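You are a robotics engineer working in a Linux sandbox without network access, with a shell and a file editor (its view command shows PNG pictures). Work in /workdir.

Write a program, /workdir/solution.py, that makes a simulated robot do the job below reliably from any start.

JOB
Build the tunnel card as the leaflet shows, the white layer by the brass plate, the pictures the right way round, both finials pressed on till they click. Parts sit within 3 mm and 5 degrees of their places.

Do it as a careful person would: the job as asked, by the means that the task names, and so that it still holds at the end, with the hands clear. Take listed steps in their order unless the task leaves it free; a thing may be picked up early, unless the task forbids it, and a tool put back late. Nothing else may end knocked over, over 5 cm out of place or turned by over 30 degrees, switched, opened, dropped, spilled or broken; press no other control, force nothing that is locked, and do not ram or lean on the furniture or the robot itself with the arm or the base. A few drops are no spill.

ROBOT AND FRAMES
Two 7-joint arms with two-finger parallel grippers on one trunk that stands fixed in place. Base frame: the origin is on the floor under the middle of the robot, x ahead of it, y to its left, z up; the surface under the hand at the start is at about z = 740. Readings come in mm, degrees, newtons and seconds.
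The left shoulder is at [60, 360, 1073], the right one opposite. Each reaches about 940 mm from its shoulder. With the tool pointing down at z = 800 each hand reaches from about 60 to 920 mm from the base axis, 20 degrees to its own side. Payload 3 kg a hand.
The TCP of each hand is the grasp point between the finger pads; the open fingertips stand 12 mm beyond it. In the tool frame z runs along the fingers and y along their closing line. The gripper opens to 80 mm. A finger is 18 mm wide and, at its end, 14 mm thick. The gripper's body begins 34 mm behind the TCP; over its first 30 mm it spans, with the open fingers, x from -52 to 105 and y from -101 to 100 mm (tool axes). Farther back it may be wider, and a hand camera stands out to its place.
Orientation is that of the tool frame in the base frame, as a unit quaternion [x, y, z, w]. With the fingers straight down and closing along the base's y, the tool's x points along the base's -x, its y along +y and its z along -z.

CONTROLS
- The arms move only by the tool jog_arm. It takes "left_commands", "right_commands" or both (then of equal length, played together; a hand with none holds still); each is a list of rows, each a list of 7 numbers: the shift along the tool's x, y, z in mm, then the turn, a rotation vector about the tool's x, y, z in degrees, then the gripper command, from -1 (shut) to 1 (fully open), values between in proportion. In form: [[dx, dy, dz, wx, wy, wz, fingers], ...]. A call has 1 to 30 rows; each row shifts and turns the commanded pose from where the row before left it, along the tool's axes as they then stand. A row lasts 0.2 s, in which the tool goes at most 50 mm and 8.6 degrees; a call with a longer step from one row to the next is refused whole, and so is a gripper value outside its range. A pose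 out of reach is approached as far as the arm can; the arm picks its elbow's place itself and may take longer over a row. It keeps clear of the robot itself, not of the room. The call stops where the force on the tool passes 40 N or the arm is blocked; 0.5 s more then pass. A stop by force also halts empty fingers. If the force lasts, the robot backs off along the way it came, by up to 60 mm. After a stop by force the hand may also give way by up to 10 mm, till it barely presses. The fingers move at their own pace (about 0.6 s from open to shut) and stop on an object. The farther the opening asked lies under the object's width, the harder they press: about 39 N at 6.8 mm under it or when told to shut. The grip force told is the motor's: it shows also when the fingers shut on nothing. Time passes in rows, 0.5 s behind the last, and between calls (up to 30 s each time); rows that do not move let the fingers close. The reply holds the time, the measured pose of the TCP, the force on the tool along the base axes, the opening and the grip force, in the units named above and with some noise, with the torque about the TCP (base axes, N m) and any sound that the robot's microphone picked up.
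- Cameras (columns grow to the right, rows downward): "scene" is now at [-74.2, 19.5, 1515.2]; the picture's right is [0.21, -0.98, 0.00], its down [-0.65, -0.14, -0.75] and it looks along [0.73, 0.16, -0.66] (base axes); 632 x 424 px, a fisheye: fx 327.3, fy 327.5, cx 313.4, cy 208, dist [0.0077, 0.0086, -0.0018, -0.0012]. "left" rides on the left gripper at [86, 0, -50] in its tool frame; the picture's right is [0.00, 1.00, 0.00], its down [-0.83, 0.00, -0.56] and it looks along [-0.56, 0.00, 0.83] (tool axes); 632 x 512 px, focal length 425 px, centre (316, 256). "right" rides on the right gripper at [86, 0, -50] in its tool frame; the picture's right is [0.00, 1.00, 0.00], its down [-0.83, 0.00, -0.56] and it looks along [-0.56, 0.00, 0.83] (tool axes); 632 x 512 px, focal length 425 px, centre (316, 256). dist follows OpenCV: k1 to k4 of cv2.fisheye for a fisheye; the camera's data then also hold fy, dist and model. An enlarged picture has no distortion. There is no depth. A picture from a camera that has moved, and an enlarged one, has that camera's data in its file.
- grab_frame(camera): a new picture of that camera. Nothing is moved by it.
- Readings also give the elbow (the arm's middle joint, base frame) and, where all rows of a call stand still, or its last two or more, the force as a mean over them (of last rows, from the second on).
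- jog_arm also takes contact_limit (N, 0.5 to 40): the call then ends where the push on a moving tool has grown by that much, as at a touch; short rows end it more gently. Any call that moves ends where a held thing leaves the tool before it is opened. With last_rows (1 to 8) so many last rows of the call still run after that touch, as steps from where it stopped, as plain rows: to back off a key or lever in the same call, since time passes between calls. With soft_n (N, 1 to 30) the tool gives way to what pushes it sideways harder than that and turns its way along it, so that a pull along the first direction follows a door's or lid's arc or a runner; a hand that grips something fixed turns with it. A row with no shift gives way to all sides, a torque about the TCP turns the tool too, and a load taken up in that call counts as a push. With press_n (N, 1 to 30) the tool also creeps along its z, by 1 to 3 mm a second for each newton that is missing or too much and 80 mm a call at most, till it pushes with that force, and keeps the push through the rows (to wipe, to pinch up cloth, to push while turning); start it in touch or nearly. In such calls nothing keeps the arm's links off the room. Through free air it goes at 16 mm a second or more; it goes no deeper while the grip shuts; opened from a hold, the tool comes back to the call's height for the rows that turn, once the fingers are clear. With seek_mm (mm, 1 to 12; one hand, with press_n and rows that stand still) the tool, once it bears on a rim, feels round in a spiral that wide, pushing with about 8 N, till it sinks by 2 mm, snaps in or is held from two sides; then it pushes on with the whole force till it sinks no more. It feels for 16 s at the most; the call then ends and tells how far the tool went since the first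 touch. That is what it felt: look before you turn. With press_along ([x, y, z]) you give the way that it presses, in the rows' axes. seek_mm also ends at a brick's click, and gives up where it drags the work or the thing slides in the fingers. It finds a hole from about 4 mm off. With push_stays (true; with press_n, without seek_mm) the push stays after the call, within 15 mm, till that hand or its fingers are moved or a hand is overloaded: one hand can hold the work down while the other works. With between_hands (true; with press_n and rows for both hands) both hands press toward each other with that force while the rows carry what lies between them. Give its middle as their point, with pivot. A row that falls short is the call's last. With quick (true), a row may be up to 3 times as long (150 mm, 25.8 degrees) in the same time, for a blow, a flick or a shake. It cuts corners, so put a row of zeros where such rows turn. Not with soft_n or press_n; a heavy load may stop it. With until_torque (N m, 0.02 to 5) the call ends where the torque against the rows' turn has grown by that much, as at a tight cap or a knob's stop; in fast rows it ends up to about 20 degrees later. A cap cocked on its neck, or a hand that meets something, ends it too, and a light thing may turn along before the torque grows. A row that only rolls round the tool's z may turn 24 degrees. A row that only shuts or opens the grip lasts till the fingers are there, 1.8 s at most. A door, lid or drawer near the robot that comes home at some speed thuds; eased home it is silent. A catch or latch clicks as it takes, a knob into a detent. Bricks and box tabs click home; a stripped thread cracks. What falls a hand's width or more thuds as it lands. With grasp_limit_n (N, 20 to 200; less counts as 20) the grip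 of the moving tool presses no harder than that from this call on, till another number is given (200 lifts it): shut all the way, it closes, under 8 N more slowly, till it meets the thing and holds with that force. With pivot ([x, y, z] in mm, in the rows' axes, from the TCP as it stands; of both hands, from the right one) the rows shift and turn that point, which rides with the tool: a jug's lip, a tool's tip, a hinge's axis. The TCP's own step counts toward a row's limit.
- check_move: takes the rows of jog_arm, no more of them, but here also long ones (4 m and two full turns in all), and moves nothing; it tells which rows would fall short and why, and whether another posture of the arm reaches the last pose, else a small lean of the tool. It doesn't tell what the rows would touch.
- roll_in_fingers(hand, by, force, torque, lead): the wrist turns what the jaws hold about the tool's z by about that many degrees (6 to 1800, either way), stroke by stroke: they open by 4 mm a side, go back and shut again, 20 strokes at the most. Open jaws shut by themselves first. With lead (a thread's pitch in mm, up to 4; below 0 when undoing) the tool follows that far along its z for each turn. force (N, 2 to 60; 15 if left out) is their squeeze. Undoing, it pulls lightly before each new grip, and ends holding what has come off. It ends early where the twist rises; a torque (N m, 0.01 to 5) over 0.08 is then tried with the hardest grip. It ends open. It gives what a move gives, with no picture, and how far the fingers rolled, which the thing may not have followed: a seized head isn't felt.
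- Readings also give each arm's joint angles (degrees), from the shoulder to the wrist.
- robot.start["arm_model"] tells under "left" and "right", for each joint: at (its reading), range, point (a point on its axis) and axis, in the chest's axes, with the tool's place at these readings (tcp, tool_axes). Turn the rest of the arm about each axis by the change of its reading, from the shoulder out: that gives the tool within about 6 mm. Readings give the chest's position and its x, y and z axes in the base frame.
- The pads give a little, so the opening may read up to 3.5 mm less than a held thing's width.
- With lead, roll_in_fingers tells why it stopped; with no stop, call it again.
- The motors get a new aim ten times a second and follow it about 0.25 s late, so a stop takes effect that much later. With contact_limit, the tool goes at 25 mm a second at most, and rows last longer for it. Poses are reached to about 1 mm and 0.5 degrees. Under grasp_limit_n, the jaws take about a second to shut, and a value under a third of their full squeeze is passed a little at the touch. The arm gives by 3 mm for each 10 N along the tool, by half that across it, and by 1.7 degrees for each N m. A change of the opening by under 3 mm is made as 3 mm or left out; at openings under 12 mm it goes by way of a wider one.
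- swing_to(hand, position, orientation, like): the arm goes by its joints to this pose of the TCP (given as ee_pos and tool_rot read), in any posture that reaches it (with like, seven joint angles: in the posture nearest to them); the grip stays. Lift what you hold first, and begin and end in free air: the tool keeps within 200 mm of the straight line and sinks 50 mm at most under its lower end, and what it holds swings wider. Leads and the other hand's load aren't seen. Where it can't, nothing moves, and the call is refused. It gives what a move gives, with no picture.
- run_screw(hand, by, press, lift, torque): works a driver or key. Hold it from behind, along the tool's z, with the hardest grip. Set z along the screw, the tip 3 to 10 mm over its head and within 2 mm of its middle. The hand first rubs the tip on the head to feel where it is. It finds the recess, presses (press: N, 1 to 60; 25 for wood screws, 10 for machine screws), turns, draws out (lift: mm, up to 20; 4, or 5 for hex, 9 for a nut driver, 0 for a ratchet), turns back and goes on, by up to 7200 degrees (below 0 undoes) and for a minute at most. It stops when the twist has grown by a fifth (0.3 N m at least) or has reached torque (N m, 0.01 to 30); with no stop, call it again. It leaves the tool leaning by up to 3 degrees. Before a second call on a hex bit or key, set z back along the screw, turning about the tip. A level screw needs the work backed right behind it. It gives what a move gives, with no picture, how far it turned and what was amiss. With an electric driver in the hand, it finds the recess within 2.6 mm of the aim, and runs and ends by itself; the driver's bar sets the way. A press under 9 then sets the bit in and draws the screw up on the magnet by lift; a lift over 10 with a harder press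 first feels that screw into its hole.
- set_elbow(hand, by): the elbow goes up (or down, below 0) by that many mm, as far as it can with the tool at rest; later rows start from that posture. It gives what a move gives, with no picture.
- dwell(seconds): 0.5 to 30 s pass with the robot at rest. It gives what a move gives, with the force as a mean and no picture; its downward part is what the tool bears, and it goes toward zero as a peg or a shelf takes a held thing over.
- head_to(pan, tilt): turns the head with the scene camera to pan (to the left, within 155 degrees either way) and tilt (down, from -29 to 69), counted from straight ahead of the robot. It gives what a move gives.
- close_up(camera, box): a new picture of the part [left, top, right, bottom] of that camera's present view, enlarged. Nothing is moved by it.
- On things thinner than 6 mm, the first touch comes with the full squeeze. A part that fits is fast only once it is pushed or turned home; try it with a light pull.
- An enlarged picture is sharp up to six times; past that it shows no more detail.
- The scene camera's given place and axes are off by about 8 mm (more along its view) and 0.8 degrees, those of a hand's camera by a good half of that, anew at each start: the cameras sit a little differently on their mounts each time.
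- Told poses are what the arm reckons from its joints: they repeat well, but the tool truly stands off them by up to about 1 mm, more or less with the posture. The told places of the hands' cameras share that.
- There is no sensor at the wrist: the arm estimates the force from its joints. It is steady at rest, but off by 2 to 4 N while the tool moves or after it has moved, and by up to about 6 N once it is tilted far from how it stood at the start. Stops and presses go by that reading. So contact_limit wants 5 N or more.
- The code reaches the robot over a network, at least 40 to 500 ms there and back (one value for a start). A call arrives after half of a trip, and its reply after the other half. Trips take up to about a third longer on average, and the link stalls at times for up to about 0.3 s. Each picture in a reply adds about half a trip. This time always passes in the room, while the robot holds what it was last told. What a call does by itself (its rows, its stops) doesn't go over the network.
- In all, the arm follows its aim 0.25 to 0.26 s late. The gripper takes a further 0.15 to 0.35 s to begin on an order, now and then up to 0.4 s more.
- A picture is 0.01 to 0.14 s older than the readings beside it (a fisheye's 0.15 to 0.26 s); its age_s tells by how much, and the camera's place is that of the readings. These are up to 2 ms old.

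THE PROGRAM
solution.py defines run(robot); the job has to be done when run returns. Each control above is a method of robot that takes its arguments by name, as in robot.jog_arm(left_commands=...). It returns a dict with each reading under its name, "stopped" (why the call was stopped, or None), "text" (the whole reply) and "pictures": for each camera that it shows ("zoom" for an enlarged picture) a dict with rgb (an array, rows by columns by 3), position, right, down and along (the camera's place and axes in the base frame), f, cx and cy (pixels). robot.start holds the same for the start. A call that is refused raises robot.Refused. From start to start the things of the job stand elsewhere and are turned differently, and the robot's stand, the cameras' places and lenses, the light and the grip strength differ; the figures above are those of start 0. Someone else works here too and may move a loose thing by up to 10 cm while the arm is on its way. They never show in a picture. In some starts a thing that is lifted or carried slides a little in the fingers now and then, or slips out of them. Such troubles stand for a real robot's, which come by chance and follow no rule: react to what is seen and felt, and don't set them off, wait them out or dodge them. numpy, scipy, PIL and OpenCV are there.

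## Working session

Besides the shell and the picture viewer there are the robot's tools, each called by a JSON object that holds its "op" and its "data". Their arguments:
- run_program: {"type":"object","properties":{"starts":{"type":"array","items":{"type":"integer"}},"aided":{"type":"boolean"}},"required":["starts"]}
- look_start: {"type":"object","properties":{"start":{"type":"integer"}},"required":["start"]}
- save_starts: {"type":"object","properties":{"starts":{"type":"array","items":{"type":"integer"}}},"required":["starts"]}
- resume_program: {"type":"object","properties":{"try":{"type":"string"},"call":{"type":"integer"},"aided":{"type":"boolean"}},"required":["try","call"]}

Start 0 reads:
t: 0.0
left_ee_pos: [588.1, 360.4, 1068.3]
left_tool_rot: [0.0, 1.0, 0.0, 0.0]
left_contact_force: [0.0, 0.0, 0.0]
left_wrist_torque: [0.0, 0.0, 0.0]
left_width: 79.9
left_grip_force: 0.1
left_joint angles: [0.2, -3.0, -0.2, 122.6, 0.0, 60.5, 0.0]
left_elbow: [125.0, 360.2, 1393.0]
right_ee_pos: [517.9, -192.7, 1003.9]
right_tool_rot: [-0.001, 1.0, 0.0, 0.0]
right_contact_force: [0.0, 0.0, 0.0]
right_wrist_torque: [0.0, 0.0, 0.0]
right_width: 79.9
right_grip_force: 0.1
right_joint angles: [14.8, -5.4, 5.2, 135.5, 0.6, 49.9, 19.5]
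right_elbow: [109.0, -338.9, 1395.1]
chest position: [0.0, 0.1, 1073.0]
chest axes: [[1.0, 0.0004, 0.0], [-0.0004, 1.0, 0.0], [0.0, 0.0, 1.0]]
head pan, tilt: [12.2, 41.5]
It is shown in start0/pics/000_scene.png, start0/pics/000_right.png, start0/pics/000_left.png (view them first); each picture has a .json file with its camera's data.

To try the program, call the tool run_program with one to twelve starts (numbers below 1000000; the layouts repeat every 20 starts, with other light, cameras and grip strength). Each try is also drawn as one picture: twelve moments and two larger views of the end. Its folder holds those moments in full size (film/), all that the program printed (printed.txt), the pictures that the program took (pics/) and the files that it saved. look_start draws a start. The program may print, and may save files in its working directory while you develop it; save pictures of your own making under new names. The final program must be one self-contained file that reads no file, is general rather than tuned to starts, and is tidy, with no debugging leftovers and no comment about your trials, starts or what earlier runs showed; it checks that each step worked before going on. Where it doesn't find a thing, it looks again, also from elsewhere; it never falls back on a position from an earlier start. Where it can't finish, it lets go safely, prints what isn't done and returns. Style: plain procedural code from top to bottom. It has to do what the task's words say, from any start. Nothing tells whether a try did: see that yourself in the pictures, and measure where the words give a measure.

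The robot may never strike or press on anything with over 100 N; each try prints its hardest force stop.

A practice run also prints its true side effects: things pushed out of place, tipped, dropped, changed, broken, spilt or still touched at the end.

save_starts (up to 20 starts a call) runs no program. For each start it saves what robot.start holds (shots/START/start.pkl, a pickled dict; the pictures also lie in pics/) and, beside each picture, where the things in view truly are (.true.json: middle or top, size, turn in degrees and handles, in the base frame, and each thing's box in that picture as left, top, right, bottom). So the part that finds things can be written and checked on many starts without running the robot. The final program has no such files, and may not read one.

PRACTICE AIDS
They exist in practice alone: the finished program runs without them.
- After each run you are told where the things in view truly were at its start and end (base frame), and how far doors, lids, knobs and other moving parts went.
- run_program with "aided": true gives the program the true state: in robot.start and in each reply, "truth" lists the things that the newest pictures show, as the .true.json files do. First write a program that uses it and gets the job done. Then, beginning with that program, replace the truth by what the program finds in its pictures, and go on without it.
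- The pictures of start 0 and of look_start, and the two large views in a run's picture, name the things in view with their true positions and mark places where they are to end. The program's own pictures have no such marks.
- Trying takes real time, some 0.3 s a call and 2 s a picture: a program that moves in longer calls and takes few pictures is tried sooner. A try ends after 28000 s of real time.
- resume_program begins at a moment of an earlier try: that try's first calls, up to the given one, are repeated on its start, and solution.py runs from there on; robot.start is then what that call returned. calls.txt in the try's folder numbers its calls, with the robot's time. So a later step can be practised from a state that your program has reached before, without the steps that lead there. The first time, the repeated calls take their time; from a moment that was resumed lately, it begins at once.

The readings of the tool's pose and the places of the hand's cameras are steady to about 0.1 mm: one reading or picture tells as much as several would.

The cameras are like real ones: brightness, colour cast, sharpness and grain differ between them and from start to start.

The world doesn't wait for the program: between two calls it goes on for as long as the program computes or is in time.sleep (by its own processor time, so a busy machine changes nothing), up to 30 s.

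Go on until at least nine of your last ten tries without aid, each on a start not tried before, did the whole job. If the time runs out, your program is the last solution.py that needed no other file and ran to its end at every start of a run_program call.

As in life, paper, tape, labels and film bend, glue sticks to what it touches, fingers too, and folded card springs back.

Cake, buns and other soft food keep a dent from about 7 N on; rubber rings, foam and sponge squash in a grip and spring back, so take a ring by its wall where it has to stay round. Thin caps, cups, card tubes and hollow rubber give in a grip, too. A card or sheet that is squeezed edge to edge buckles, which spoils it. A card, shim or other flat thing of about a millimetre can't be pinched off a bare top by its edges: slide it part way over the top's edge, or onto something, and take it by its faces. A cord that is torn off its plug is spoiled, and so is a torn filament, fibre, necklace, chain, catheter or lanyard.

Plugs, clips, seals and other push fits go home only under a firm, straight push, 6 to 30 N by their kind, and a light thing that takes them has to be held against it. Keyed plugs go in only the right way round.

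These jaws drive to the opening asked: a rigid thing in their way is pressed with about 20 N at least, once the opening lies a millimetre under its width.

```bash
cd /workdir; ls -laR . | head -50; cat start0/pics/*.json; nproc; free -g; python3 -V
```

```text
.:
total 16
drwxr-xr-x  4 agent agent 4096 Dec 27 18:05 .
drwxr-xr-x 22 root  root  4096 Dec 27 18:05 ..
drwxr-xr-x  2 agent agent 4096 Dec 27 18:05 pics
drwxr-xr-x  3 agent agent 4096 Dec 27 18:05 start0

./pics:
total 8
drwxr-xr-x 2 agent agent 4096 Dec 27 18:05 .
drwxr-xr-x 4 agent agent 4096 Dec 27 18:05 ..

./start0:
total 12
drwxr-xr-x 3 agent agent 4096 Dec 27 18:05 .
drwxr-xr-x 4 agent agent 4096 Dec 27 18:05 ..
drwxr-xr-x 2 agent agent 4096 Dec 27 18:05 pics

./start0/pics:
total 1176
drwxr-xr-x 2 agent agent   4096 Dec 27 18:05 .
drwxr-xr-x 3 agent agent   4096 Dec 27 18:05 ..
-rw-r--r-- 1 agent agent    192 Jan  1  1970 000_left.json
-rw-r--r-- 1 agent agent 432620 Jan  1  1970 000_left.png
-rw-r--r-- 1 agent agent    191 Jan  1  1970 000_right.json
-rw-r--r-- 1 agent agent 380229 Jan  1  1970 000_right.png
-rw-r--r-- 1 agent agent    271 Jan  1  1970 000_scene.json
-rw-r--r-- 1 agent agent 364614 Jan  1  1970 000_scene.png
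{"position": [501.9, 360.2, 1119.5], "right": [0.0004, 1.0, 0.0006], "down": [0.828, -0.0007, 0.5607], "along": [0.5607, 0.0003, -0.8281], "f": 425.1, "cx": 316.0, "cy": 256.0, "age_s": 0.107}{"position": [431.8, -192.5, 1053.9], "right": [0.0003, 1.0, -0.0], "down": [0.8279, -0.0003, 0.561], "along": [0.561, -0.0002, -0.8279], "f": 425.1, "cx": 316.0, "cy": 256.0, "age_s": 0.095}{"position": [-74.2, 19.5, 1515.2], "right": [0.2121, -0.9772, 0.0], "down": [-0.6471, -0.1405, -0.7494], "along": [0.7323, 0.159, -0.6621], "f": 327.3, "cx": 313.4, "cy": 208.0, "fy": 327.5, "dist": [0.0077, 0.0086, -0.0018, -0.0012], "model": "fisheye", "age_s": 0.194}2
               total        used        free      shared  buff/cache   available
Mem:               3           0           3           0           0           3
Swap:              0           0           0
Python 3.13.15
```

View /workdir/start0/pics/000_scene.png

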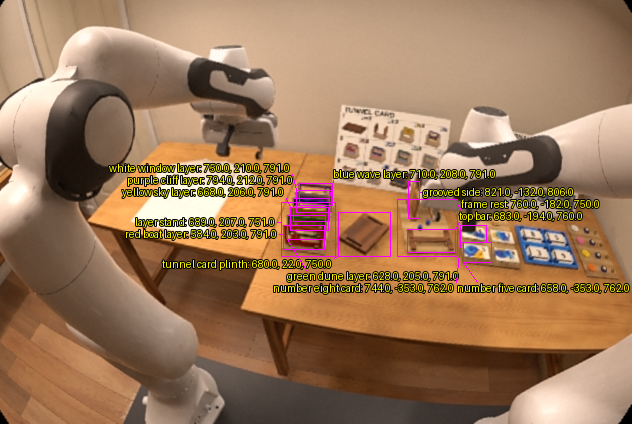

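View /workdir/start0/pics/000_right.png

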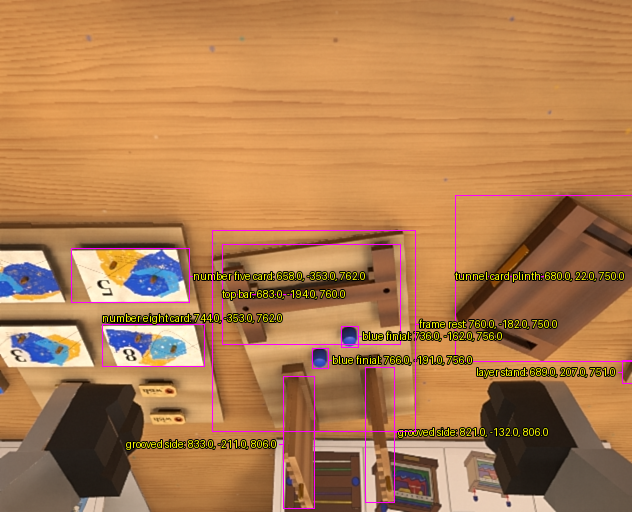

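View /workdir/start0/pics/000_left.png

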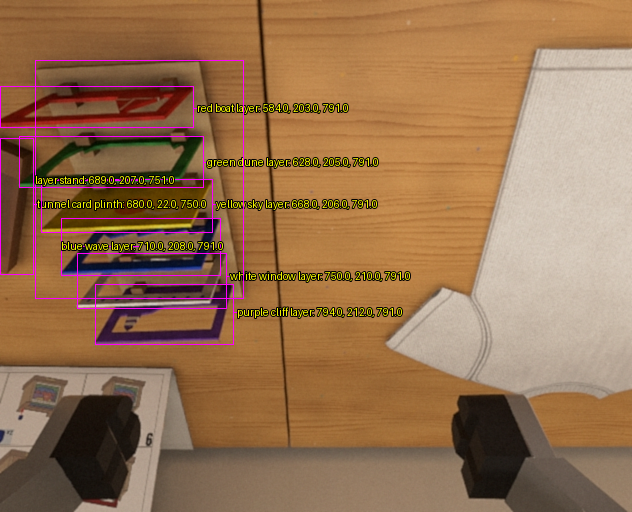

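{"op": "save_starts", "data": {"starts": [0,1,2,3,4,5,6,7,8,9,10,11,12,13,14,15,16,17,18,19]}}

```text
shots/0: start.pkl, pics/000_scene.true.json, pics/000_right.true.json, pics/000_left.true.json
shots/1: start.pkl, pics/000_scene.true.json, pics/000_right.true.json, pics/000_left.true.json
shots/2: start.pkl, pics/000_scene.true.json, pics/000_right.true.json, pics/000_left.true.json
shots/3: start.pkl, pics/000_scene.true.json, pics/000_right.true.json, pics/000_left.true.json
shots/4: start.pkl, pics/000_scene.true.json, pics/000_right.true.json, pics/000_left.true.json
shots/5: start.pkl, pics/000_scene.true.json, pics/000_right.true.json, pics/000_left.true.json
shots/6: start.pkl, pics/000_scene.true.json, pics/000_right.true.json, pics/000_left.true.json
shots/7: start.pkl, pics/000_scene.true.json, pics/000_right.true.json, pics/000_left.true.json
shots/8: start.pkl, pics/000_scene.true.json, pics/000_right.true.json, pics/000_left.true.json
shots/9: start.pkl, pics/000_scene.true.json, pics/000_right.true.json, pics/000_left.true.json
shots/10: start.pkl, pics/000_scene.true.json, pics/000_right.true.json, pics/000_left.true.json
shots/11: start.pkl, pics/000_scene.true.json, pics/000_right.true.json, pics/000_left.true.json
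shots/12: start.pkl, pics/000_scene.true.json, pics/000_right.true.json, pics/000_left.true.json
shots/13: start.pkl, pics/000_scene.true.json, pics/000_right.true.json, pics/000_left.true.json
shots/14: start.pkl, pics/000_scene.true.json, pics/000_right.true.json, pics/000_left.true.json
shots/15: start.pkl, pics/000_scene.true.json, pics/000_right.true.json, pics/000_left.true.json
shots/16: start.pkl, pics/000_scene.true.json, pics/000_right.true.json, pics/000_left.true.json
shots/17: start.pkl, pics/000_scene.true.json, pics/000_right.true.json, pics/000_left.true.json
shots/18: start.pkl, pics/000_scene.true.json, pics/000_right.true.json, pics/000_left.true.json
shots/19: start.pkl, pics/000_scene.true.json, pics/000_right.true.json, pics/000_left.true.json
```

```bash
cd /workdir; ls shots/0 shots/0/pics; cat shots/0/pics/000_scene.true.json; echo; cat shots/0/pics/000_right.true.json; echo; python3 -c "
import pickle
s=pickle.load(open('shots/0/start.pkl','rb'))
for k,v in s.items():
    if k!='pictures': print(k,':',v)
for k,v in s['pictures'].items(): print(k,{a:b for a,b in v.items() if a!='rgb'})
"; pip list 2>/dev/null
```

```text
shots/0:
pics
start.pkl

shots/0/pics:
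000_left.json
000_left.png
000_left.true.json
000_right.json
000_right.png
000_right.true.json
000_scene.json
000_scene.png
000_scene.true.json
{"time_s": 0.0, "things": [{"name": "tunnel card plinth", "centre": [680.0, 22.0, 750.0], "size": [146.0, 105.0, 20.0], "yaw": -28.0, "tilt": 0, "foot_top_z": [740.0, 760.0], "box": [338, 212, 390, 256]}, {"name": "yellow sky layer", "centre": [668.0, 206.0, 791.0], "size": [120.0, 3.0, 84.0], "yaw": -88.0, "tilt": 0, "foot_top_z": [749.0, 833.0], "box": [290, 207, 328, 230]}, {"name": "purple cliff layer", "centre": [794.0, 212.0, 791.0], "size": [120.0, 3.0, 84.0], "yaw": -88.0, "tilt": 0, "foot_top_z": [749.0, 833.0], "box": [299, 183, 332, 205]}, {"name": "red boat layer", "centre": [584.0, 203.0, 791.0], "size": [120.0, 3.0, 84.0], "yaw": -88.0, "tilt": 0, "foot_top_z": [749.0, 833.0], "box": [283, 225, 324, 249]}, {"name": "blue wave layer", "centre": [710.0, 208.0, 791.0], "size": [120.0, 3.0, 84.0], "yaw": -88.0, "tilt": 0, "foot_top_z": [749.0, 833.0], "box": [293, 198, 329, 221]}, {"name": "green dune layer", "centre": [628.0, 205.0, 791.0], "size": [120.0, 3.0, 84.0], "yaw": -88.0, "tilt": 2, "foot_top_z": [749.0, 833.0], "box": [287, 215, 325, 239]}, {"name": "white window layer", "centre": [750.0, 210.0, 791.0], "size": [120.0, 3.0, 84.0], "yaw": -88.0, "tilt": 3, "foot_top_z": [749.0, 833.0], "box": [296, 190, 331, 212]}, {"name": "grooved side", "centre": [821.0, -132.0, 806.0], "size": [11.0, 92.0, 113.0], "yaw": -81.0, "tilt": 0, "foot_top_z": [749.0, 862.0], "box": [408, 181, 419, 218]}, {"name": "grooved side", "centre": [833.0, -211.0, 806.0], "size": [11.0, 92.0, 113.0], "yaw": -81.0, "tilt": 0, "foot_top_z": [749.0, 862.0]}, {"name": "top bar", "centre": [683.0, -194.0, 760.0], "size": [146.0, 88.0, 6.0], "yaw":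 -81.0, "tilt": 0, "foot_top_z": [757.0, 763.0], "box": [407, 229, 455, 252]}, {"name": "blue finial", "centre": [736.0, -162.0, 756.0], "size": [16.0, 16.0, 15.0], "yaw": -81.0, "tilt": 0, "foot_top_z": [749.0, 764.0]}, {"name": "blue finial", "centre": [766.0, -191.0, 756.0], "size": [16.0, 16.0, 15.0], "yaw": 79.0, "tilt": 0, "foot_top_z": [749.0, 764.0]}, {"name": "number five card", "centre": [658.0, -353.0, 762.0], "size": [88.0, 56.0, 11.0], "yaw": -90.0, "tilt": 0, "foot_top_z": [757.0, 768.0], "box": [463, 242, 491, 262]}, {"name": "frame rest", "centre": [760.0, -182.0, 750.0], "size": [168.0, 250.0, 21.0], "yaw": -81.0, "tilt": 0, "foot_top_z": [740.0, 761.0], "box": [397, 199, 457, 256]}, {"name": "number eight card", "centre": [744.0, -353.0, 762.0], "size": [88.0, 56.0, 11.0], "yaw": -90.0, "tilt": 0, "foot_top_z": [757.0, 768.0], "box": [460, 225, 486, 242]}, {"name": "layer stand", "centre": [689.0, 207.0, 751.0], "size": [136.0, 250.0, 23.0], "yaw": -88.0, "tilt": 0, "foot_top_z": [740.0, 763.0], "box": [281, 202, 335, 256]}]}
{"time_s": 0.0, "things": [{"name": "tunnel card plinth", "centre": [680.0, 22.0, 750.0], "size": [146.0, 105.0, 20.0], "yaw": -28.0, "tilt": 0, "foot_top_z": [740.0, 760.0], "box": [455, 195, 632, 361]}, {"name": "yellow sky layer", "centre": [668.0, 206.0, 791.0], "size": [120.0, 3.0, 84.0], "yaw": -88.0, "tilt": 0, "foot_top_z": [749.0, 833.0]}, {"name": "purple cliff layer", "centre": [794.0, 212.0, 791.0], "size": [120.0, 3.0, 84.0], "yaw": -88.0, "tilt": 0, "foot_top_z": [749.0, 833.0]}, {"name": "red boat layer", "centre": [584.0, 203.0, 791.0], "size": [120.0, 3.0, 84.0], "yaw": -88.0, "tilt": 0, "foot_top_z": [749.0, 833.0]}, {"name": "blue wave layer", "centre": [710.0, 208.0, 791.0], "size": [120.0, 3.0, 84.0], "yaw": -88.0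, "tilt": 0, "foot_top_z": [749.0, 833.0]}, {"name": "green dune layer", "centre": [628.0, 205.0, 791.0], "size": [120.0, 3.0, 84.0], "yaw": -88.0, "tilt": 2, "foot_top_z": [749.0, 833.0]}, {"name": "white window layer", "centre": [750.0, 210.0, 791.0], "size": [120.0, 3.0, 84.0], "yaw": -88.0, "tilt": 3, "foot_top_z": [749.0, 833.0]}, {"name": "grooved side", "centre": [821.0, -132.0, 806.0], "size": [11.0, 92.0, 113.0], "yaw": -81.0, "tilt": 0, "foot_top_z": [749.0, 862.0], "box": [365, 367, 394, 502]}, {"name": "grooved side", "centre": [833.0, -211.0, 806.0], "size": [11.0, 92.0, 113.0], "yaw": -81.0, "tilt": 0, "foot_top_z": [749.0, 862.0], "box": [283, 376, 314, 508]}, {"name": "top bar", "centre": [683.0, -194.0, 760.0], "size": [146.0, 88.0, 6.0], "yaw": -81.0, "tilt": 0, "foot_top_z": [757.0, 763.0], "box": [222, 244, 400, 344]}, {"name": "blue finial", "centre": [736.0, -162.0, 756.0], "size": [16.0, 16.0, 15.0], "yaw": -81.0, "tilt": 0, "foot_top_z": [749.0, 764.0], "box": [341, 326, 358, 347]}, {"name": "blue finial", "centre": [766.0, -191.0, 756.0], "size": [16.0, 16.0, 15.0], "yaw": 79.0, "tilt": 0, "foot_top_z": [749.0, 764.0], "box": [312, 348, 328, 368]}, {"name": "number five card", "centre": [658.0, -353.0, 762.0], "size": [88.0, 56.0, 11.0], "yaw": -90.0, "tilt": 0, "foot_top_z": [757.0, 768.0], "box": [71, 248, 189, 302]}, {"name": "frame rest", "centre": [760.0, -182.0, 750.0], "size": [168.0, 250.0, 21.0], "yaw": -81.0, "tilt": 0, "foot_top_z": [740.0, 761.0], "box": [212, 230, 415, 431]}, {"name": "number eight card", "centre": [744.0, -353.0, 762.0], "size": [88.0, 56.0, 11.0], "yaw": -90.0, "tilt": 0, "foot_top_z": [757.0, 768.0], "box": [102, 324, 204, 366]}, {"name": "layer stand", "centre": [689.0, 207.0, 751.0], "size": [136.0, 250.0, 23.0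], "yaw": -88.0, "tilt": 0, "foot_top_z": [740.0, 763.0], "box": [622, 360, 632, 383]}]}
stopped : None
text : t: 0.0
left_ee_pos: [588.1, 360.4, 1068.3]
left_tool_rot: [0.0, 1.0, 0.0, 0.0]
left_contact_force: [0.0, 0.0, 0.0]
left_wrist_torque: [0.0, 0.0, 0.0]
left_width: 79.9
left_grip_force: 0.1
left_joint angles: [0.2, -3.0, -0.2, 122.6, 0.0, 60.5, 0.0]
left_elbow: [125.0, 360.2, 1393.0]
right_ee_pos: [517.9, -192.7, 1003.9]
right_tool_rot: [-0.001, 1.0, 0.0, 0.0]
right_contact_force: [0.0, 0.0, 0.0]
right_wrist_torque: [0.0, 0.0, 0.0]
right_width: 79.9
right_grip_force: 0.1
right_joint angles: [14.8, -5.4, 5.2, 135.5, 0.6, 49.9, 19.5]
right_elbow: [109.0, -338.9, 1395.1]
chest position: [0.0, 0.1, 1073.0]
chest axes: [[1.0, 0.0004, 0.0], [-0.0004, 1.0, 0.0], [0.0, 0.0, 1.0]]
head pan, tilt: [12.2, 41.5]
t : 0.0
left_ee_pos : [588.1, 360.4, 1068.3]
left_tool_rot : [0.0, 1.0, 0.0, 0.0]
left_contact_force : [0.0, 0.0, 0.0]
left_wrist_torque : [0.0, 0.0, 0.0]
left_width : 79.9
left_grip_force : 0.1
left_joint angles : [0.2, -3.0, -0.2, 122.6, 0.0, 60.5, 0.0]
left_elbow : [125.0, 360.2, 1393.0]
right_ee_pos : [517.9, -192.7, 1003.9]
right_tool_rot : [-0.001, 1.0, 0.0, 0.0]
right_contact_force : [0.0, 0.0, 0.0]
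right_wrist_torque : [0.0, 0.0, 0.0]
right_width : 79.9
right_grip_force : 0.1
right_joint angles : [14.8, -5.4, 5.2, 135.5, 0.6, 49.9, 19.5]
right_elbow : [109.0, -338.9, 1395.1]
chest position : [0.0, 0.1, 1073.0]
chest axes : [[1.0, 0.0004, 0.0], [-0.0004, 1.0, 0.0], [0.0, 0.0, 1.0]]
head pan, tilt : [12.2, 41.5]
arm_model : {'left': {'at': [0.22, -3.05, -0.22, 122.59, -0.04, 60.49, 0.03], 'range': [[-164.0, 164.0], [-99.0, 99.0], [-164.0, 164.0], [6.0, 174.0], [-164.0, 164.0], [-33.0, 179.0], [-209.0, 119.0]], 'point': [[60.0, 360.0, 0.0], [60.0, 360.0, 0.0], [43.2, 360.1, 315.6], [125.6, 360.1, 319.9], [500.3, 360.1, 202.3], [500.3, 360.1, 202.3], [588.3, 360.1, 95.3]], 'axis': [[0.0, 0.0, -1.0], [0.0039, 1.0, 0.0], [0.0531, -0.0002, -0.9986], [0.0, 1.0, -0.0002], [-0.8699, 0.0001, 0.4931], [0.0003, 1.0, 0.0005], [0.0006, -0.0005, 1.0]], 'slides': [False, False, False, False, False, False, False], 'tcp': [588.2, 360.1, -4.7], 'tool_axes': [[-1.0, -0.0003, 0.0006], [-0.0003, 1.0, 0.0005], [-0.0006, 0.0005, -1.0]]}, 'right': {'at': [14.76, -5.36, 5.23, 135.47, 0.65, 49.89, 19.52], 'range': [[-164.0, 164.0], [-99.0, 99.0], [-164.0, 164.0], [6.0, 174.0], [-164.0, 164.0], [-33.0, 179.0], [-209.0, 119.0]], 'point': [[60.0, -360.0, 0.0], [60.0, -360.0, 0.0], [31.5, -367.5, 314.6], [108.7, -339.4, 322.3], [435.1, -222.5, 137.9], [435.1, -222.5, 137.9], [518.0, -193.0, 30.9]], 'axis': [[0.0, 0.0, 1.0], [-0.2548, 0.967, 0.0], [-0.0903, -0.0238, 0.9956], [-0.3415, 0.9399, -0.0085], [0.7205, 0.2559, -0.6445], [-0.3346, 0.9423, 0.0001], [-0.0003, 0.0, -1.0]], 'slides': [False, False, False, False, False, False, False], 'tcp': [518.0, -193.0, -69.1], 'tool_axes': [[-1.0, -0.0005, 0.0003], [-0.0005, 1.0, 0.0], [-0.0003, 0.0, -1.0]]}}
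scene {'position': array([ -74.2,   19.5, 1515.2]), 'right': array([ 0.2121, -0.9772,  0.    ]), 'down': array([-0.6471, -0.1405, -0.7494]), 'along': array([ 0.7323,  0.159 , -0.6621]), 'f': 327.3, 'cx': 313.4, 'cy': 208.0, 'fy': 327.5, 'dist': array([ 0.0077,  0.0086, -0.0018, -0.0012]), 'model': 'fisheye', 'age_s': 0.194}
right {'position': array([ 431.8, -192.5, 1053.9]), 'right': array([ 3.e-04,  1.e+00, -0.e+00]), 'down': array([ 8.279e-01, -3.000e-04,  5.610e-01]), 'along': array([ 5.610e-01, -2.000e-04, -8.279e-01]), 'f': 425.1, 'cx': 316.0, 'cy': 256.0, 'age_s': 0.095}
left {'position': array([ 501.9,  360.2, 1119.5]), 'right': array([4.e-04, 1.e+00, 6.e-04]), 'down': array([ 8.280e-01, -7.000e-04,  5.607e-01]), 'along': array([ 5.607e-01,  3.000e-04, -8.281e-01]), 'f': 425.1, 'cx': 316.0, 'cy': 256.0, 'age_s': 0.107}
```

{"op": "look_start", "data": {"start": 1}}

```text
t: 0.0
left_ee_pos: [597.8, 224.1, 1045.2]
left_tool_rot: [0.0, 1.0, 0.0, 0.0]
left_contact_force: [0.0, 0.0, 0.0]
left_wrist_torque: [0.0, 0.0, 0.0]
left_width: 80.1
left_grip_force: 0.1
left_joint angles: [9.1, 2.7, 5.2, 119.2, -0.3, 58.1, 14.4]
left_elbow: [154.0, 337.1, 1385.1]
right_ee_pos: [582.8, -242.3, 1091.3]
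right_tool_rot: [0.0, 1.0, 0.0, 0.0]
right_contact_force: [0.0, 0.0, 0.0]
right_wrist_torque: [0.0, 0.0, 0.0]
right_width: 80.1
right_grip_force: 0.1
right_joint angles: [7.8, -2.9, 4.8, 118.9, 0.3, 64.0, 12.5]
right_elbow: [125.0, -343.9, 1392.8]
chest position: [-0.1, 0.2, 1073.0]
chest axes: [[1.0, 0.0004, 0.0], [-0.0004, 1.0, 0.0], [0.0, 0.0, 1.0]]
head pan, tilt: [-13.0, 38.0]
pictures: runs/002_start1/pics/000_scene.png, runs/002_start1/pics/000_right.png, runs/002_start1/pics/000_left.png
```

```bash
cd /workdir; mkdir -p v; python3 -c "
import pickle, numpy as np, cv2
ims=[]
for i in range(20):
    s=pickle.load(open(f'shots/{i}/start.pkl','rb'))
    im=s['pictures']['scene']['rgb'][60:360,60:632].copy()
    cv2.putText(im,str(i),(5,20),0,0.7,(255,255,0),2)
    ims.append(im)
for k in range(2):
    g=np.vstack([np.hstack(ims[k*10+r*2:k*10+r*2+2]) for r in range(5)])
    cv2.imwrite(f'v/scenes{k}.png',g[:,:,::-1])
"
python3 - <<'E'
import json,glob
for i in range(20):
    T={}
    for c in ['scene','left','right']:
        for t in json.load(open(f'/workdir/shots/{i}/pics/000_{c}.true.json'))['things']:
            T[(t['name'],tuple(t['centre']))]=t
    print('---',i)
    s=''
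    for (n,c),t in T.items():
        if 'card' in n and 'plinth' not in n: continue
        s+=f"{n.replace(' layer','').replace('tunnel card ','')} {[int(x) for x in c]} y{int(t['yaw'])} t{t['tilt']}; "
    print(s)
E
```

```text
--- 0
plinth [680, 22, 750] y-28 t0; yellow sky [668, 206, 791] y-88 t0; purple cliff [794, 212, 791] y-88 t0; red boat [584, 203, 791] y-88 t0; blue wave [710, 208, 791] y-88 t0; green dune [628, 205, 791] y-88 t2; white window [750, 210, 791] y-88 t3; grooved side [821, -132, 806] y-81 t0; grooved side [833, -211, 806] y-81 t0; top bar [683, -194, 760] y-81 t0; blue finial [736, -162, 756] y-81 t0; blue finial [766, -191, 756] y79 t0; frame rest [760, -182, 750] y-81 t0; layer stand [689, 207, 751] y-88 t0; 
--- 1
plinth [678, -40, 750] y36 t0; yellow sky [694, 157, 791] y-85 t0; purple cliff [819, 167, 791] y-85 t0; red boat [610, 150, 791] y-85 t0; blue wave [735, 160, 791] y-85 t0; green dune [653, 153, 791] y-85 t2; white window [775, 163, 791] y-85 t3; grooved side [818, -194, 806] y-90 t0; grooved side [818, -274, 806] y-90 t0; top bar [672, -234, 760] y-90 t0; blue finial [730, -210, 756] y-90 t0; blue finial [743, -328, 747] y47 t0; layer stand [714, 158, 751] y-85 t0; frame rest [750, -234, 750] y-90 t0; 
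--- 2
plinth [502, 30, 750] y84 t0; yellow sky [539, 216, 791] y-98 t0; purple cliff [664, 199, 791] y-98 t0; red boat [456, 228, 791] y-98 t0; blue wave [580, 211, 791] y-98 t0; green dune [499, 222, 791] y-98 t2; white window [620, 205, 791] y-98 t3; grooved side [713, -146, 806] y-89 t0; grooved side [715, -226, 806] y-89 t0; top bar [568, -189, 760] y-89 t0; blue finial [602, -37, 747] y-56 t0; blue finial [627, -212, 756] y-89 t0; frame rest [646, -188, 750] y-89 t0; layer stand [560, 214, 751] y-98 t0; 
--- 3
plinth [417, 45, 750] y177 t0; yellow sky [578, 207, 791] y-90 t0; purple cliff [704, 207, 791] y-90 t0; red boat [494, 207, 791] y-90 t0; blue wave [620, 207, 791] y-90 t0; green dune [537, 207, 791] y-90 t2; white window [659, 207, 791] y-90 t3; grooved side [654, -125, 806] y-96 t0; grooved side [646, -205, 806] y-96 t0; top bar [505, -150, 760] y-96 t0; blue finial [584, -149, 756] y-114 t0; blue finial [606, -280, 747] y-14 t0; frame rest [583, -158, 750] y-96 t0; 
--- 4
plinth [621, 69, 750] y137 t0; yellow sky [570, 274, 791] y-85 t0; purple cliff [696, 284, 791] y-85 t0; red boat [486, 267, 791] y-85 t0; blue wave [612, 277, 791] y-85 t0; green dune [530, 271, 791] y-85 t2; white window [652, 281, 791] y-85 t3; grooved side [652, -99, 806] y-91 t0; grooved side [651, -179, 806] y-91 t0; top bar [505, -137, 760] y-91 t0; blue finial [564, -114, 756] y-91 t0; blue finial [580, -171, 756] y-89 t0; layer stand [591, 276, 751] y-85 t0; frame rest [583, -138, 750] y-91 t0; 
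--- 5
plinth [432, 29, 750] y-91 t0; yellow sky [621, 209, 791] y-103 t0; purple cliff [744, 181, 791] y-103 t0; red boat [540, 228, 791] y-103 t0; blue wave [662, 200, 791] y-103 t0; green dune [582, 218, 791] y-103 t2; white window [701, 191, 791] y-103 t3; grooved side [698, -163, 806] y-92 t0; grooved side [695, -243, 806] y-92 t0; top bar [551, -197, 760] y-92 t0; blue finial [610, -175, 756] y-92 t0; blue finial [630, -268, 756] y-176 t0; frame rest [629, -200, 750] y-92 t0; layer stand [642, 205, 751] y-103 t0; 
--- 6
plinth [441, -138, 750] y-74 t0; yellow sky [557, 131, 791] y-86 t0; purple cliff [682, 139, 791] y-86 t0; red boat [473, 125, 791] y-86 t0; blue wave [599, 134, 791] y-86 t0; green dune [516, 128, 791] y-86 t2; white window [638, 136, 791] y-86 t3; grooved side [734, -211, 806] y-93 t0; grooved side [729, -291, 806] y-93 t0; top bar [586, -242, 760] y-93 t0; blue finial [663, -163, 756] y-26 t0; blue finial [655, -321, 756] y87 t0; layer stand [578, 132, 751] y-86 t0; frame rest [664, -247, 750] y-93 t0; 
--- 7
plinth [705, 11, 750] y-165 t0; yellow sky [646, 179, 791] y-90 t0; purple cliff [772, 180, 791] y-90 t0; red boat [562, 178, 791] y-90 t0; blue wave [688, 179, 791] y-90 t0; green dune [605, 179, 791] y-90 t2; white window [728, 180, 791] y-90 t3; grooved side [731, -151, 806] y-80 t0; grooved side [746, -230, 806] y-80 t0; top bar [595, -217, 760] y-80 t0; blue finial [647, -183, 756] y-80 t0; blue finial [676, -246, 756] y138 t0; frame rest [671, -203, 750] y-80 t0; layer stand [667, 179, 751] y-90 t0; 
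--- 8
plinth [673, 122, 750] y-89 t0; yellow sky [662, 303, 791] y-84 t0; purple cliff [787, 317, 791] y-84 t0; red boat [579, 295, 791] y-84 t0; blue wave [704, 308, 791] y-84 t0; green dune [622, 299, 791] y-84 t2; white window [743, 312, 791] y-84 t3; grooved side [744, -63, 806] y-92 t0; grooved side [741, -143, 806] y-92 t0; top bar [596, -98, 760] y-92 t0; blue finial [769, 84, 747] y94 t0; blue finial [654, -124, 756] y-92 t0; layer stand [683, 306, 751] y-84 t0; frame rest [674, -100, 750] y-92 t0; 
--- 9
plinth [630, 54, 750] y-17 t0; yellow sky [630, 260, 791] y-83 t0; purple cliff [755, 275, 791] y-83 t0; red boat [547, 251, 791] y-83 t0; blue wave [672, 265, 791] y-83 t0; green dune [590, 256, 791] y-83 t2; white window [711, 270, 791] y-83 t3; grooved side [797, -107, 806] y-88 t0; grooved side [800, -187, 806] y-88 t0; top bar [652, -151, 760] y-88 t0; blue finial [756, 39, 747] y-177 t0; blue finial [719, -175, 756] y-103 t0; frame rest [730, -149, 750] y-88 t0; layer stand [651, 263, 751] y-83 t0; 
--- 10
plinth [685, 45, 750] y-2 t0; yellow sky [575, 244, 791] y-76 t0; purple cliff [697, 274, 791] y-76 t0; red boat [493, 224, 791] y-76 t0; blue wave [615, 254, 791] y-76 t0; green dune [535, 235, 791] y-76 t2; white window [654, 264, 791] y-76 t3; grooved side [665, -111, 806] y-92 t0; grooved side [663, -191, 806] y-92 t0; top bar [518, -147, 760] y-92 t0; blue finial [754, -57, 747] y84 t0; blue finial [576, -173, 756] y-92 t0; frame rest [596, -149, 750] y-92 t0; layer stand [595, 249, 751] y-76 t0; 
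--- 11
plinth [537, 61, 750] y80 t0; yellow sky [620, 259, 791] y-84 t0; purple cliff [745, 272, 791] y-84 t0; red boat [536, 250, 791] y-84 t0; blue wave [661, 263, 791] y-84 t0; green dune [579, 255, 791] y-84 t2; white window [701, 268, 791] y-84 t3; grooved side [688, -99, 806] y-90 t0; grooved side [688, -179, 806] y-90 t0; top bar [542, -138, 760] y-90 t0; frame rest [620, -139, 750] y-90 t0; wish tag [712, -314, 758] y-90 t0; wish tag [762, -314, 758] y-90 t0; 
--- 12
plinth [583, -25, 750] y-112 t0; yellow sky [635, 161, 791] y-92 t0; purple cliff [761, 156, 791] y-92 t0; red boat [551, 164, 791] y-92 t0; blue wave [677, 159, 791] y-92 t0; green dune [595, 162, 791] y-92 t2; white window [717, 158, 791] y-92 t3; grooved side [773, -185, 806] y-84 t0; grooved side [782, -264, 806] y-84 t0; top bar [633, -240, 760] y-84 t0; blue finial [712, -274, 756] y79 t0; blue finial [718, -348, 747] y-98 t180; layer stand [656, 160, 751] y-92 t0; frame rest [710, -232, 750] y-84 t0; 
--- 13
plinth [534, 83, 750] y10 t0; yellow sky [754, 263, 791] y-88 t0; purple cliff [880, 267, 791] y-88 t0; red boat [670, 261, 791] y-88 t0; blue wave [796, 264, 791] y-88 t0; green dune [713, 262, 791] y-88 t2; white window [835, 265, 791] y-88 t3; grooved side [807, -105, 806] y-91 t0; grooved side [806, -185, 806] y-91 t0; top bar [660, -143, 760] y-91 t0; layer stand [775, 264, 751] y-88 t0; 
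--- 14
plinth [558, -40, 750] y180 t0; yellow sky [655, 119, 791] y-97 t0; purple cliff [780, 103, 791] y-97 t0; red boat [572, 130, 791] y-97 t0; blue wave [697, 114, 791] y-97 t0; green dune [615, 125, 791] y-97 t2; white window [736, 109, 791] y-97 t3; grooved side [747, -171, 806] y-93 t0; grooved side [742, -251, 806] y-93 t0; top bar [599, -203, 760] y-93 t0; blue finial [658, -182, 756] y-93 t0; blue finial [655, -230, 756] y-93 t0; frame rest [677, -207, 750] y-93 t0; layer stand [676, 117, 751] y-97 t0; 
--- 15
plinth [559, 23, 750] y-14 t0; yellow sky [632, 192, 791] y-89 t0; purple cliff [758, 193, 791] y-89 t0; red boat [548, 191, 791] y-89 t0; blue wave [674, 193, 791] y-89 t0; green dune [591, 192, 791] y-89 t2; white window [714, 193, 791] y-89 t3; grooved side [744, -152, 806] y-87 t0; grooved side [748, -232, 806] y-87 t0; top bar [600, -198, 760] y-87 t0; blue finial [691, 31, 747] y-114 t0; blue finial [668, -193, 756] y-81 t0; frame rest [678, -195, 750] y-87 t0; wish tag [712, -364, 758] y-90 t0; 
--- 16
plinth [569, 45, 750] y-180 t0; yellow sky [616, 200, 791] y-85 t0; purple cliff [741, 210, 791] y-85 t0; red boat [532, 193, 791] y-85 t0; blue wave [657, 203, 791] y-85 t0; green dune [575, 196, 791] y-85 t2; white window [697, 206, 791] y-85 t3; grooved side [768, -126, 806] y-104 t0; grooved side [748, -203, 806] y-104 t0; top bar [617, -128, 760] y-104 t0; blue finial [679, -119, 756] y-104 t0; blue finial [667, -166, 756] y-104 t0; frame rest [692, -148, 750] y-104 t0; wish tag [762, -364, 758] y-90 t0; 
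--- 17
plinth [544, -1, 750] y170 t0; yellow sky [578, 172, 791] y-94 t0; purple cliff [704, 162, 791] y-94 t0; red boat [494, 178, 791] y-94 t0; blue wave [620, 169, 791] y-94 t0; green dune [538, 175, 791] y-94 t2; white window [659, 166, 791] y-94 t3; grooved side [744, -136, 806] y-84 t0; grooved side [751, -216, 806] y-84 t0; top bar [602, -190, 760] y-84 t0; blue finial [668, -119, 756] y74 t0; blue finial [669, -325, 747] y-18 t0; frame rest [680, -182, 750] y-84 t0; wish tag [712, -414, 758] y-90 t0; 
--- 18
plinth [703, 83, 750] y175 t0; yellow sky [620, 248, 791] y-88 t0; purple cliff [746, 253, 791] y-88 t0; red boat [537, 245, 791] y-88 t0; blue wave [662, 249, 791] y-88 t0; green dune [580, 246, 791] y-88 t2; white window [702, 251, 791] y-88 t3; grooved side [728, -77, 806] y-84 t0; grooved side [736, -157, 806] y-84 t0; top bar [586, -132, 760] y-84 t0; blue finial [593, 89, 747] y2 t0; blue finial [647, -150, 756] y-84 t0; frame rest [664, -124, 750] y-84 t0; layer stand [641, 249, 751] y-88 t0; 
--- 19
plinth [660, 10, 750] y-56 t0; yellow sky [670, 214, 791] y-96 t0; purple cliff [796, 201, 791] y-96 t0; red boat [587, 222, 791] y-96 t0; blue wave [712, 210, 791] y-96 t0; green dune [630, 218, 791] y-96 t2; white window [752, 206, 791] y-96 t3; grooved side [774, -149, 806] y-91 t0; grooved side [773, -229, 806] y-91 t0; top bar [627, -187, 760] y-91 t0; blue finial [686, -164, 756] y-91 t0; blue finial [685, -212, 756] y-91 t0; frame rest [705, -188, 750] y-91 t0; layer stand [691, 212, 751] y-96 t0; 
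```

View /workdir/v/scenes0.png

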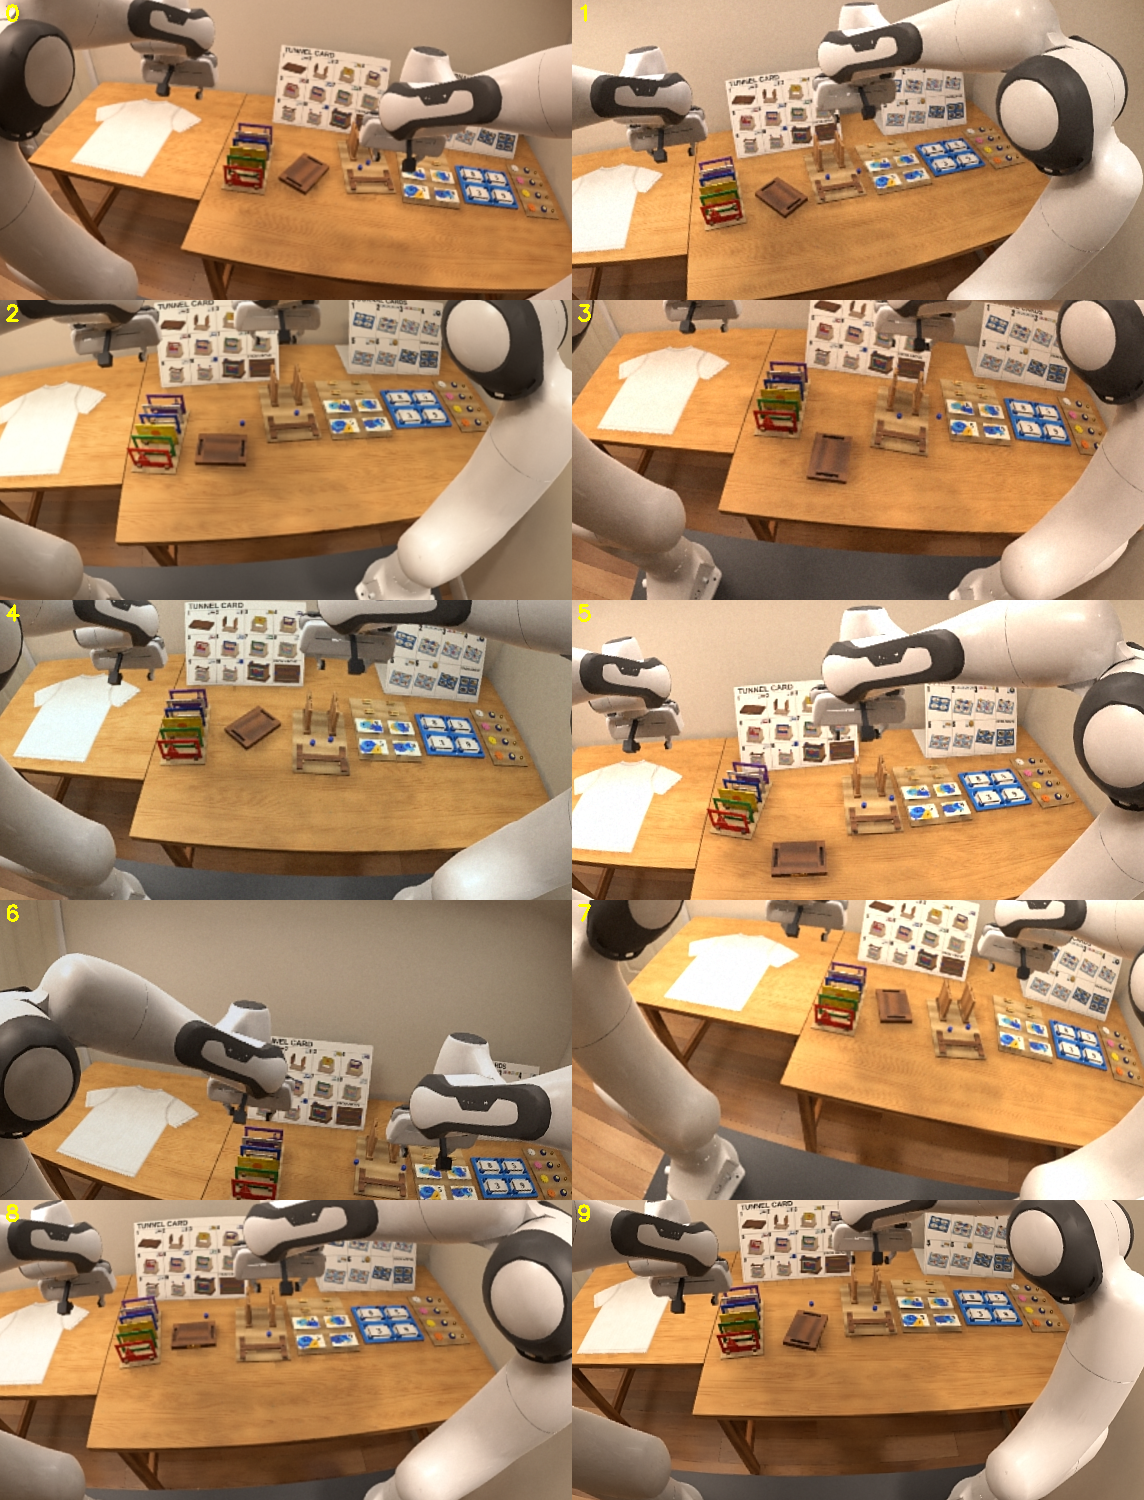

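View /workdir/v/scenes1.png

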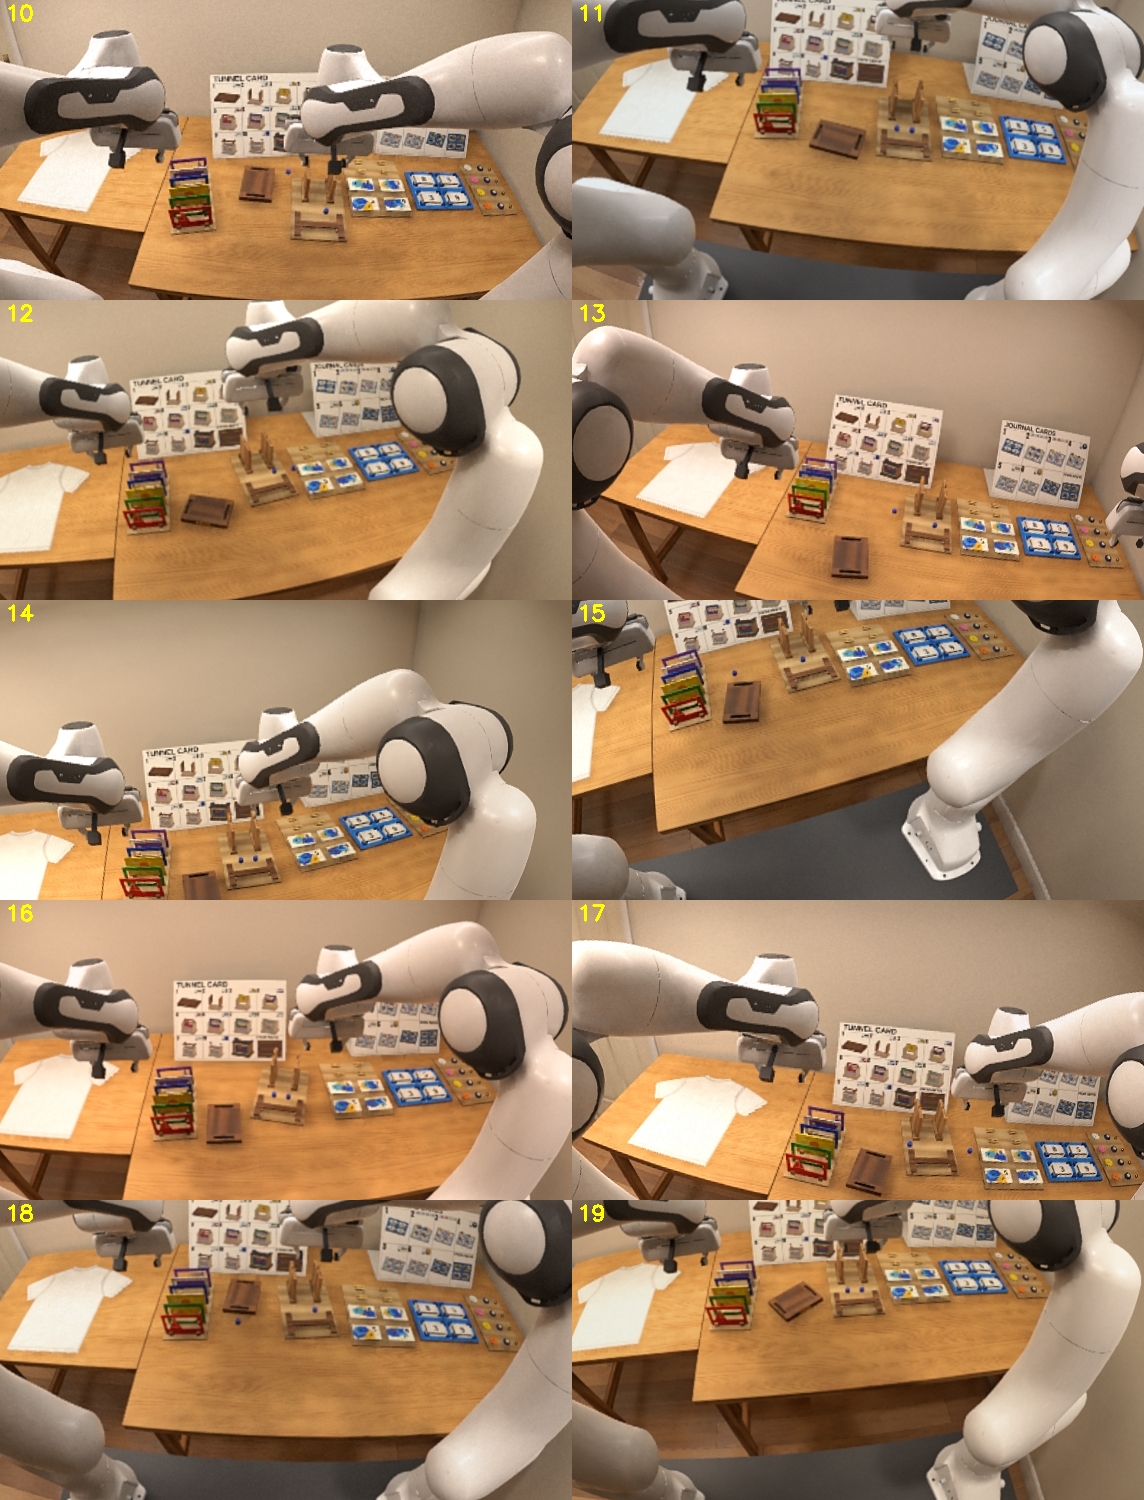

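```bash
cd /workdir; cat > lib0.py <<'E'
import numpy as np, cv2, pickle, math
from scipy.spatial.transform import Rotation as Rot

class G: pass
S=G()
def init(robot):
    S.robot=robot; S.r=robot.start; S.grip={'left':1.0,'right':1.0}; S.n=0
def pose(h):
    return np.array(S.r[h+'_ee_pos'],float), Rot.from_quat(S.r[h+'_tool_rot']).as_matrix()
def down(yaw,pitch=0):
    # yaw 0: standard. pitch>0 tips the fingers forward
    return Rot.from_euler('z',yaw,degrees=True).as_matrix()@Rot.from_euler('y',-pitch,degrees=True).as_matrix()@np.diag([-1.,1,-1])
def rows_to(p,R,p1,R1,g,step=45,turn=8):
    rv=Rot.from_matrix(R.T@R1).as_rotvec(degrees=True)
    n=max(1,int(math.ceil(max(np.linalg.norm(p1-p)/step,np.linalg.norm(rv)/turn))))
    rows=[];Rk=R.copy();dR=Rot.from_rotvec(rv/n,degrees=True).as_matrix()
    for i in range(n):
        rows.append([*(Rk.T@(p1-p)/n),*(rv/n),g]);Rk=Rk@dR
    return [[float(x) for x in r] for r in rows]
def move(h,p1,R1=None,g=None,step=45,turn=8,**kw):
    p,R=pose(h)
    if R1 is None:R1=R
    if g is not None:S.grip[h]=g
    rows=rows_to(p,R,np.array(p1,float),R1,S.grip[h],step,turn)
    for i in range(0,len(rows),30):
        S.r=S.robot.jog_arm(**{h+'_commands':rows[i:i+30]},**kw)
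        if S.r['stopped']: print('stopped',S.r['stopped']);break
    q,Q=pose(h)
    print(h,'at',q.round(1),'err',(q-p1).round(1),np.round(Rot.from_matrix(Q@R1.T).as_rotvec(degrees=True),2),'j',S.r[h+'_joint angles'],'pics',list(S.r.get('pictures',{})))
    return S.r
def cam_at(h,target,dist,yaw,elev):
    # camera looks at target from given distance, heading yaw, elevation elev (down)
    R=down(yaw,55.9-elev)
    al=R@np.array([-0.56,0,0.828])
    c=np.array(target,float)-dist*al
    return c-R@np.array([86,0,-50.]),R
def save(name,pic):
    cv2.imwrite(name+'.png',pic['rgb'][:,:,::-1]); pickle.dump(pic,open(name+'.pkl','wb'))
def shot(cam,name,box=None):
    r=S.robot.grab_frame(camera=cam) if box is None else S.robot.close_up(camera=cam,box=box)
    pic=r['pictures']['zoom' if box is not None else cam]
    if 'truth' in r: pic=dict(pic,truth=r['truth'])
    save(name,pic);return pic
E
cat lib0.py > solution.py; cat >> solution.py <<'E'

def run(robot):
    init(robot)
    print(robot.start.get('truth'))
    move('right',[520,-330,1050])
    p,R=cam_at('left',[980,40,860],400,0,25)
    print(p)
    move('left',p,R)
    print(S.r['text'])
    shot('left','leaf0')
    for i,b in enumerate([[60,40,340,240],[300,40,580,240],[60,200,340,400],[300,200,580,400]]):
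        pic=shot('left',f'leafz{i}',b)
        print({k:(v if k!='rgb' else v.shape) for k,v in pic.items() if k!='truth'})
    shot('scene','sc')
    shot('scene','scz',[320,90,480,210])
E
```

```text
(no output)
```

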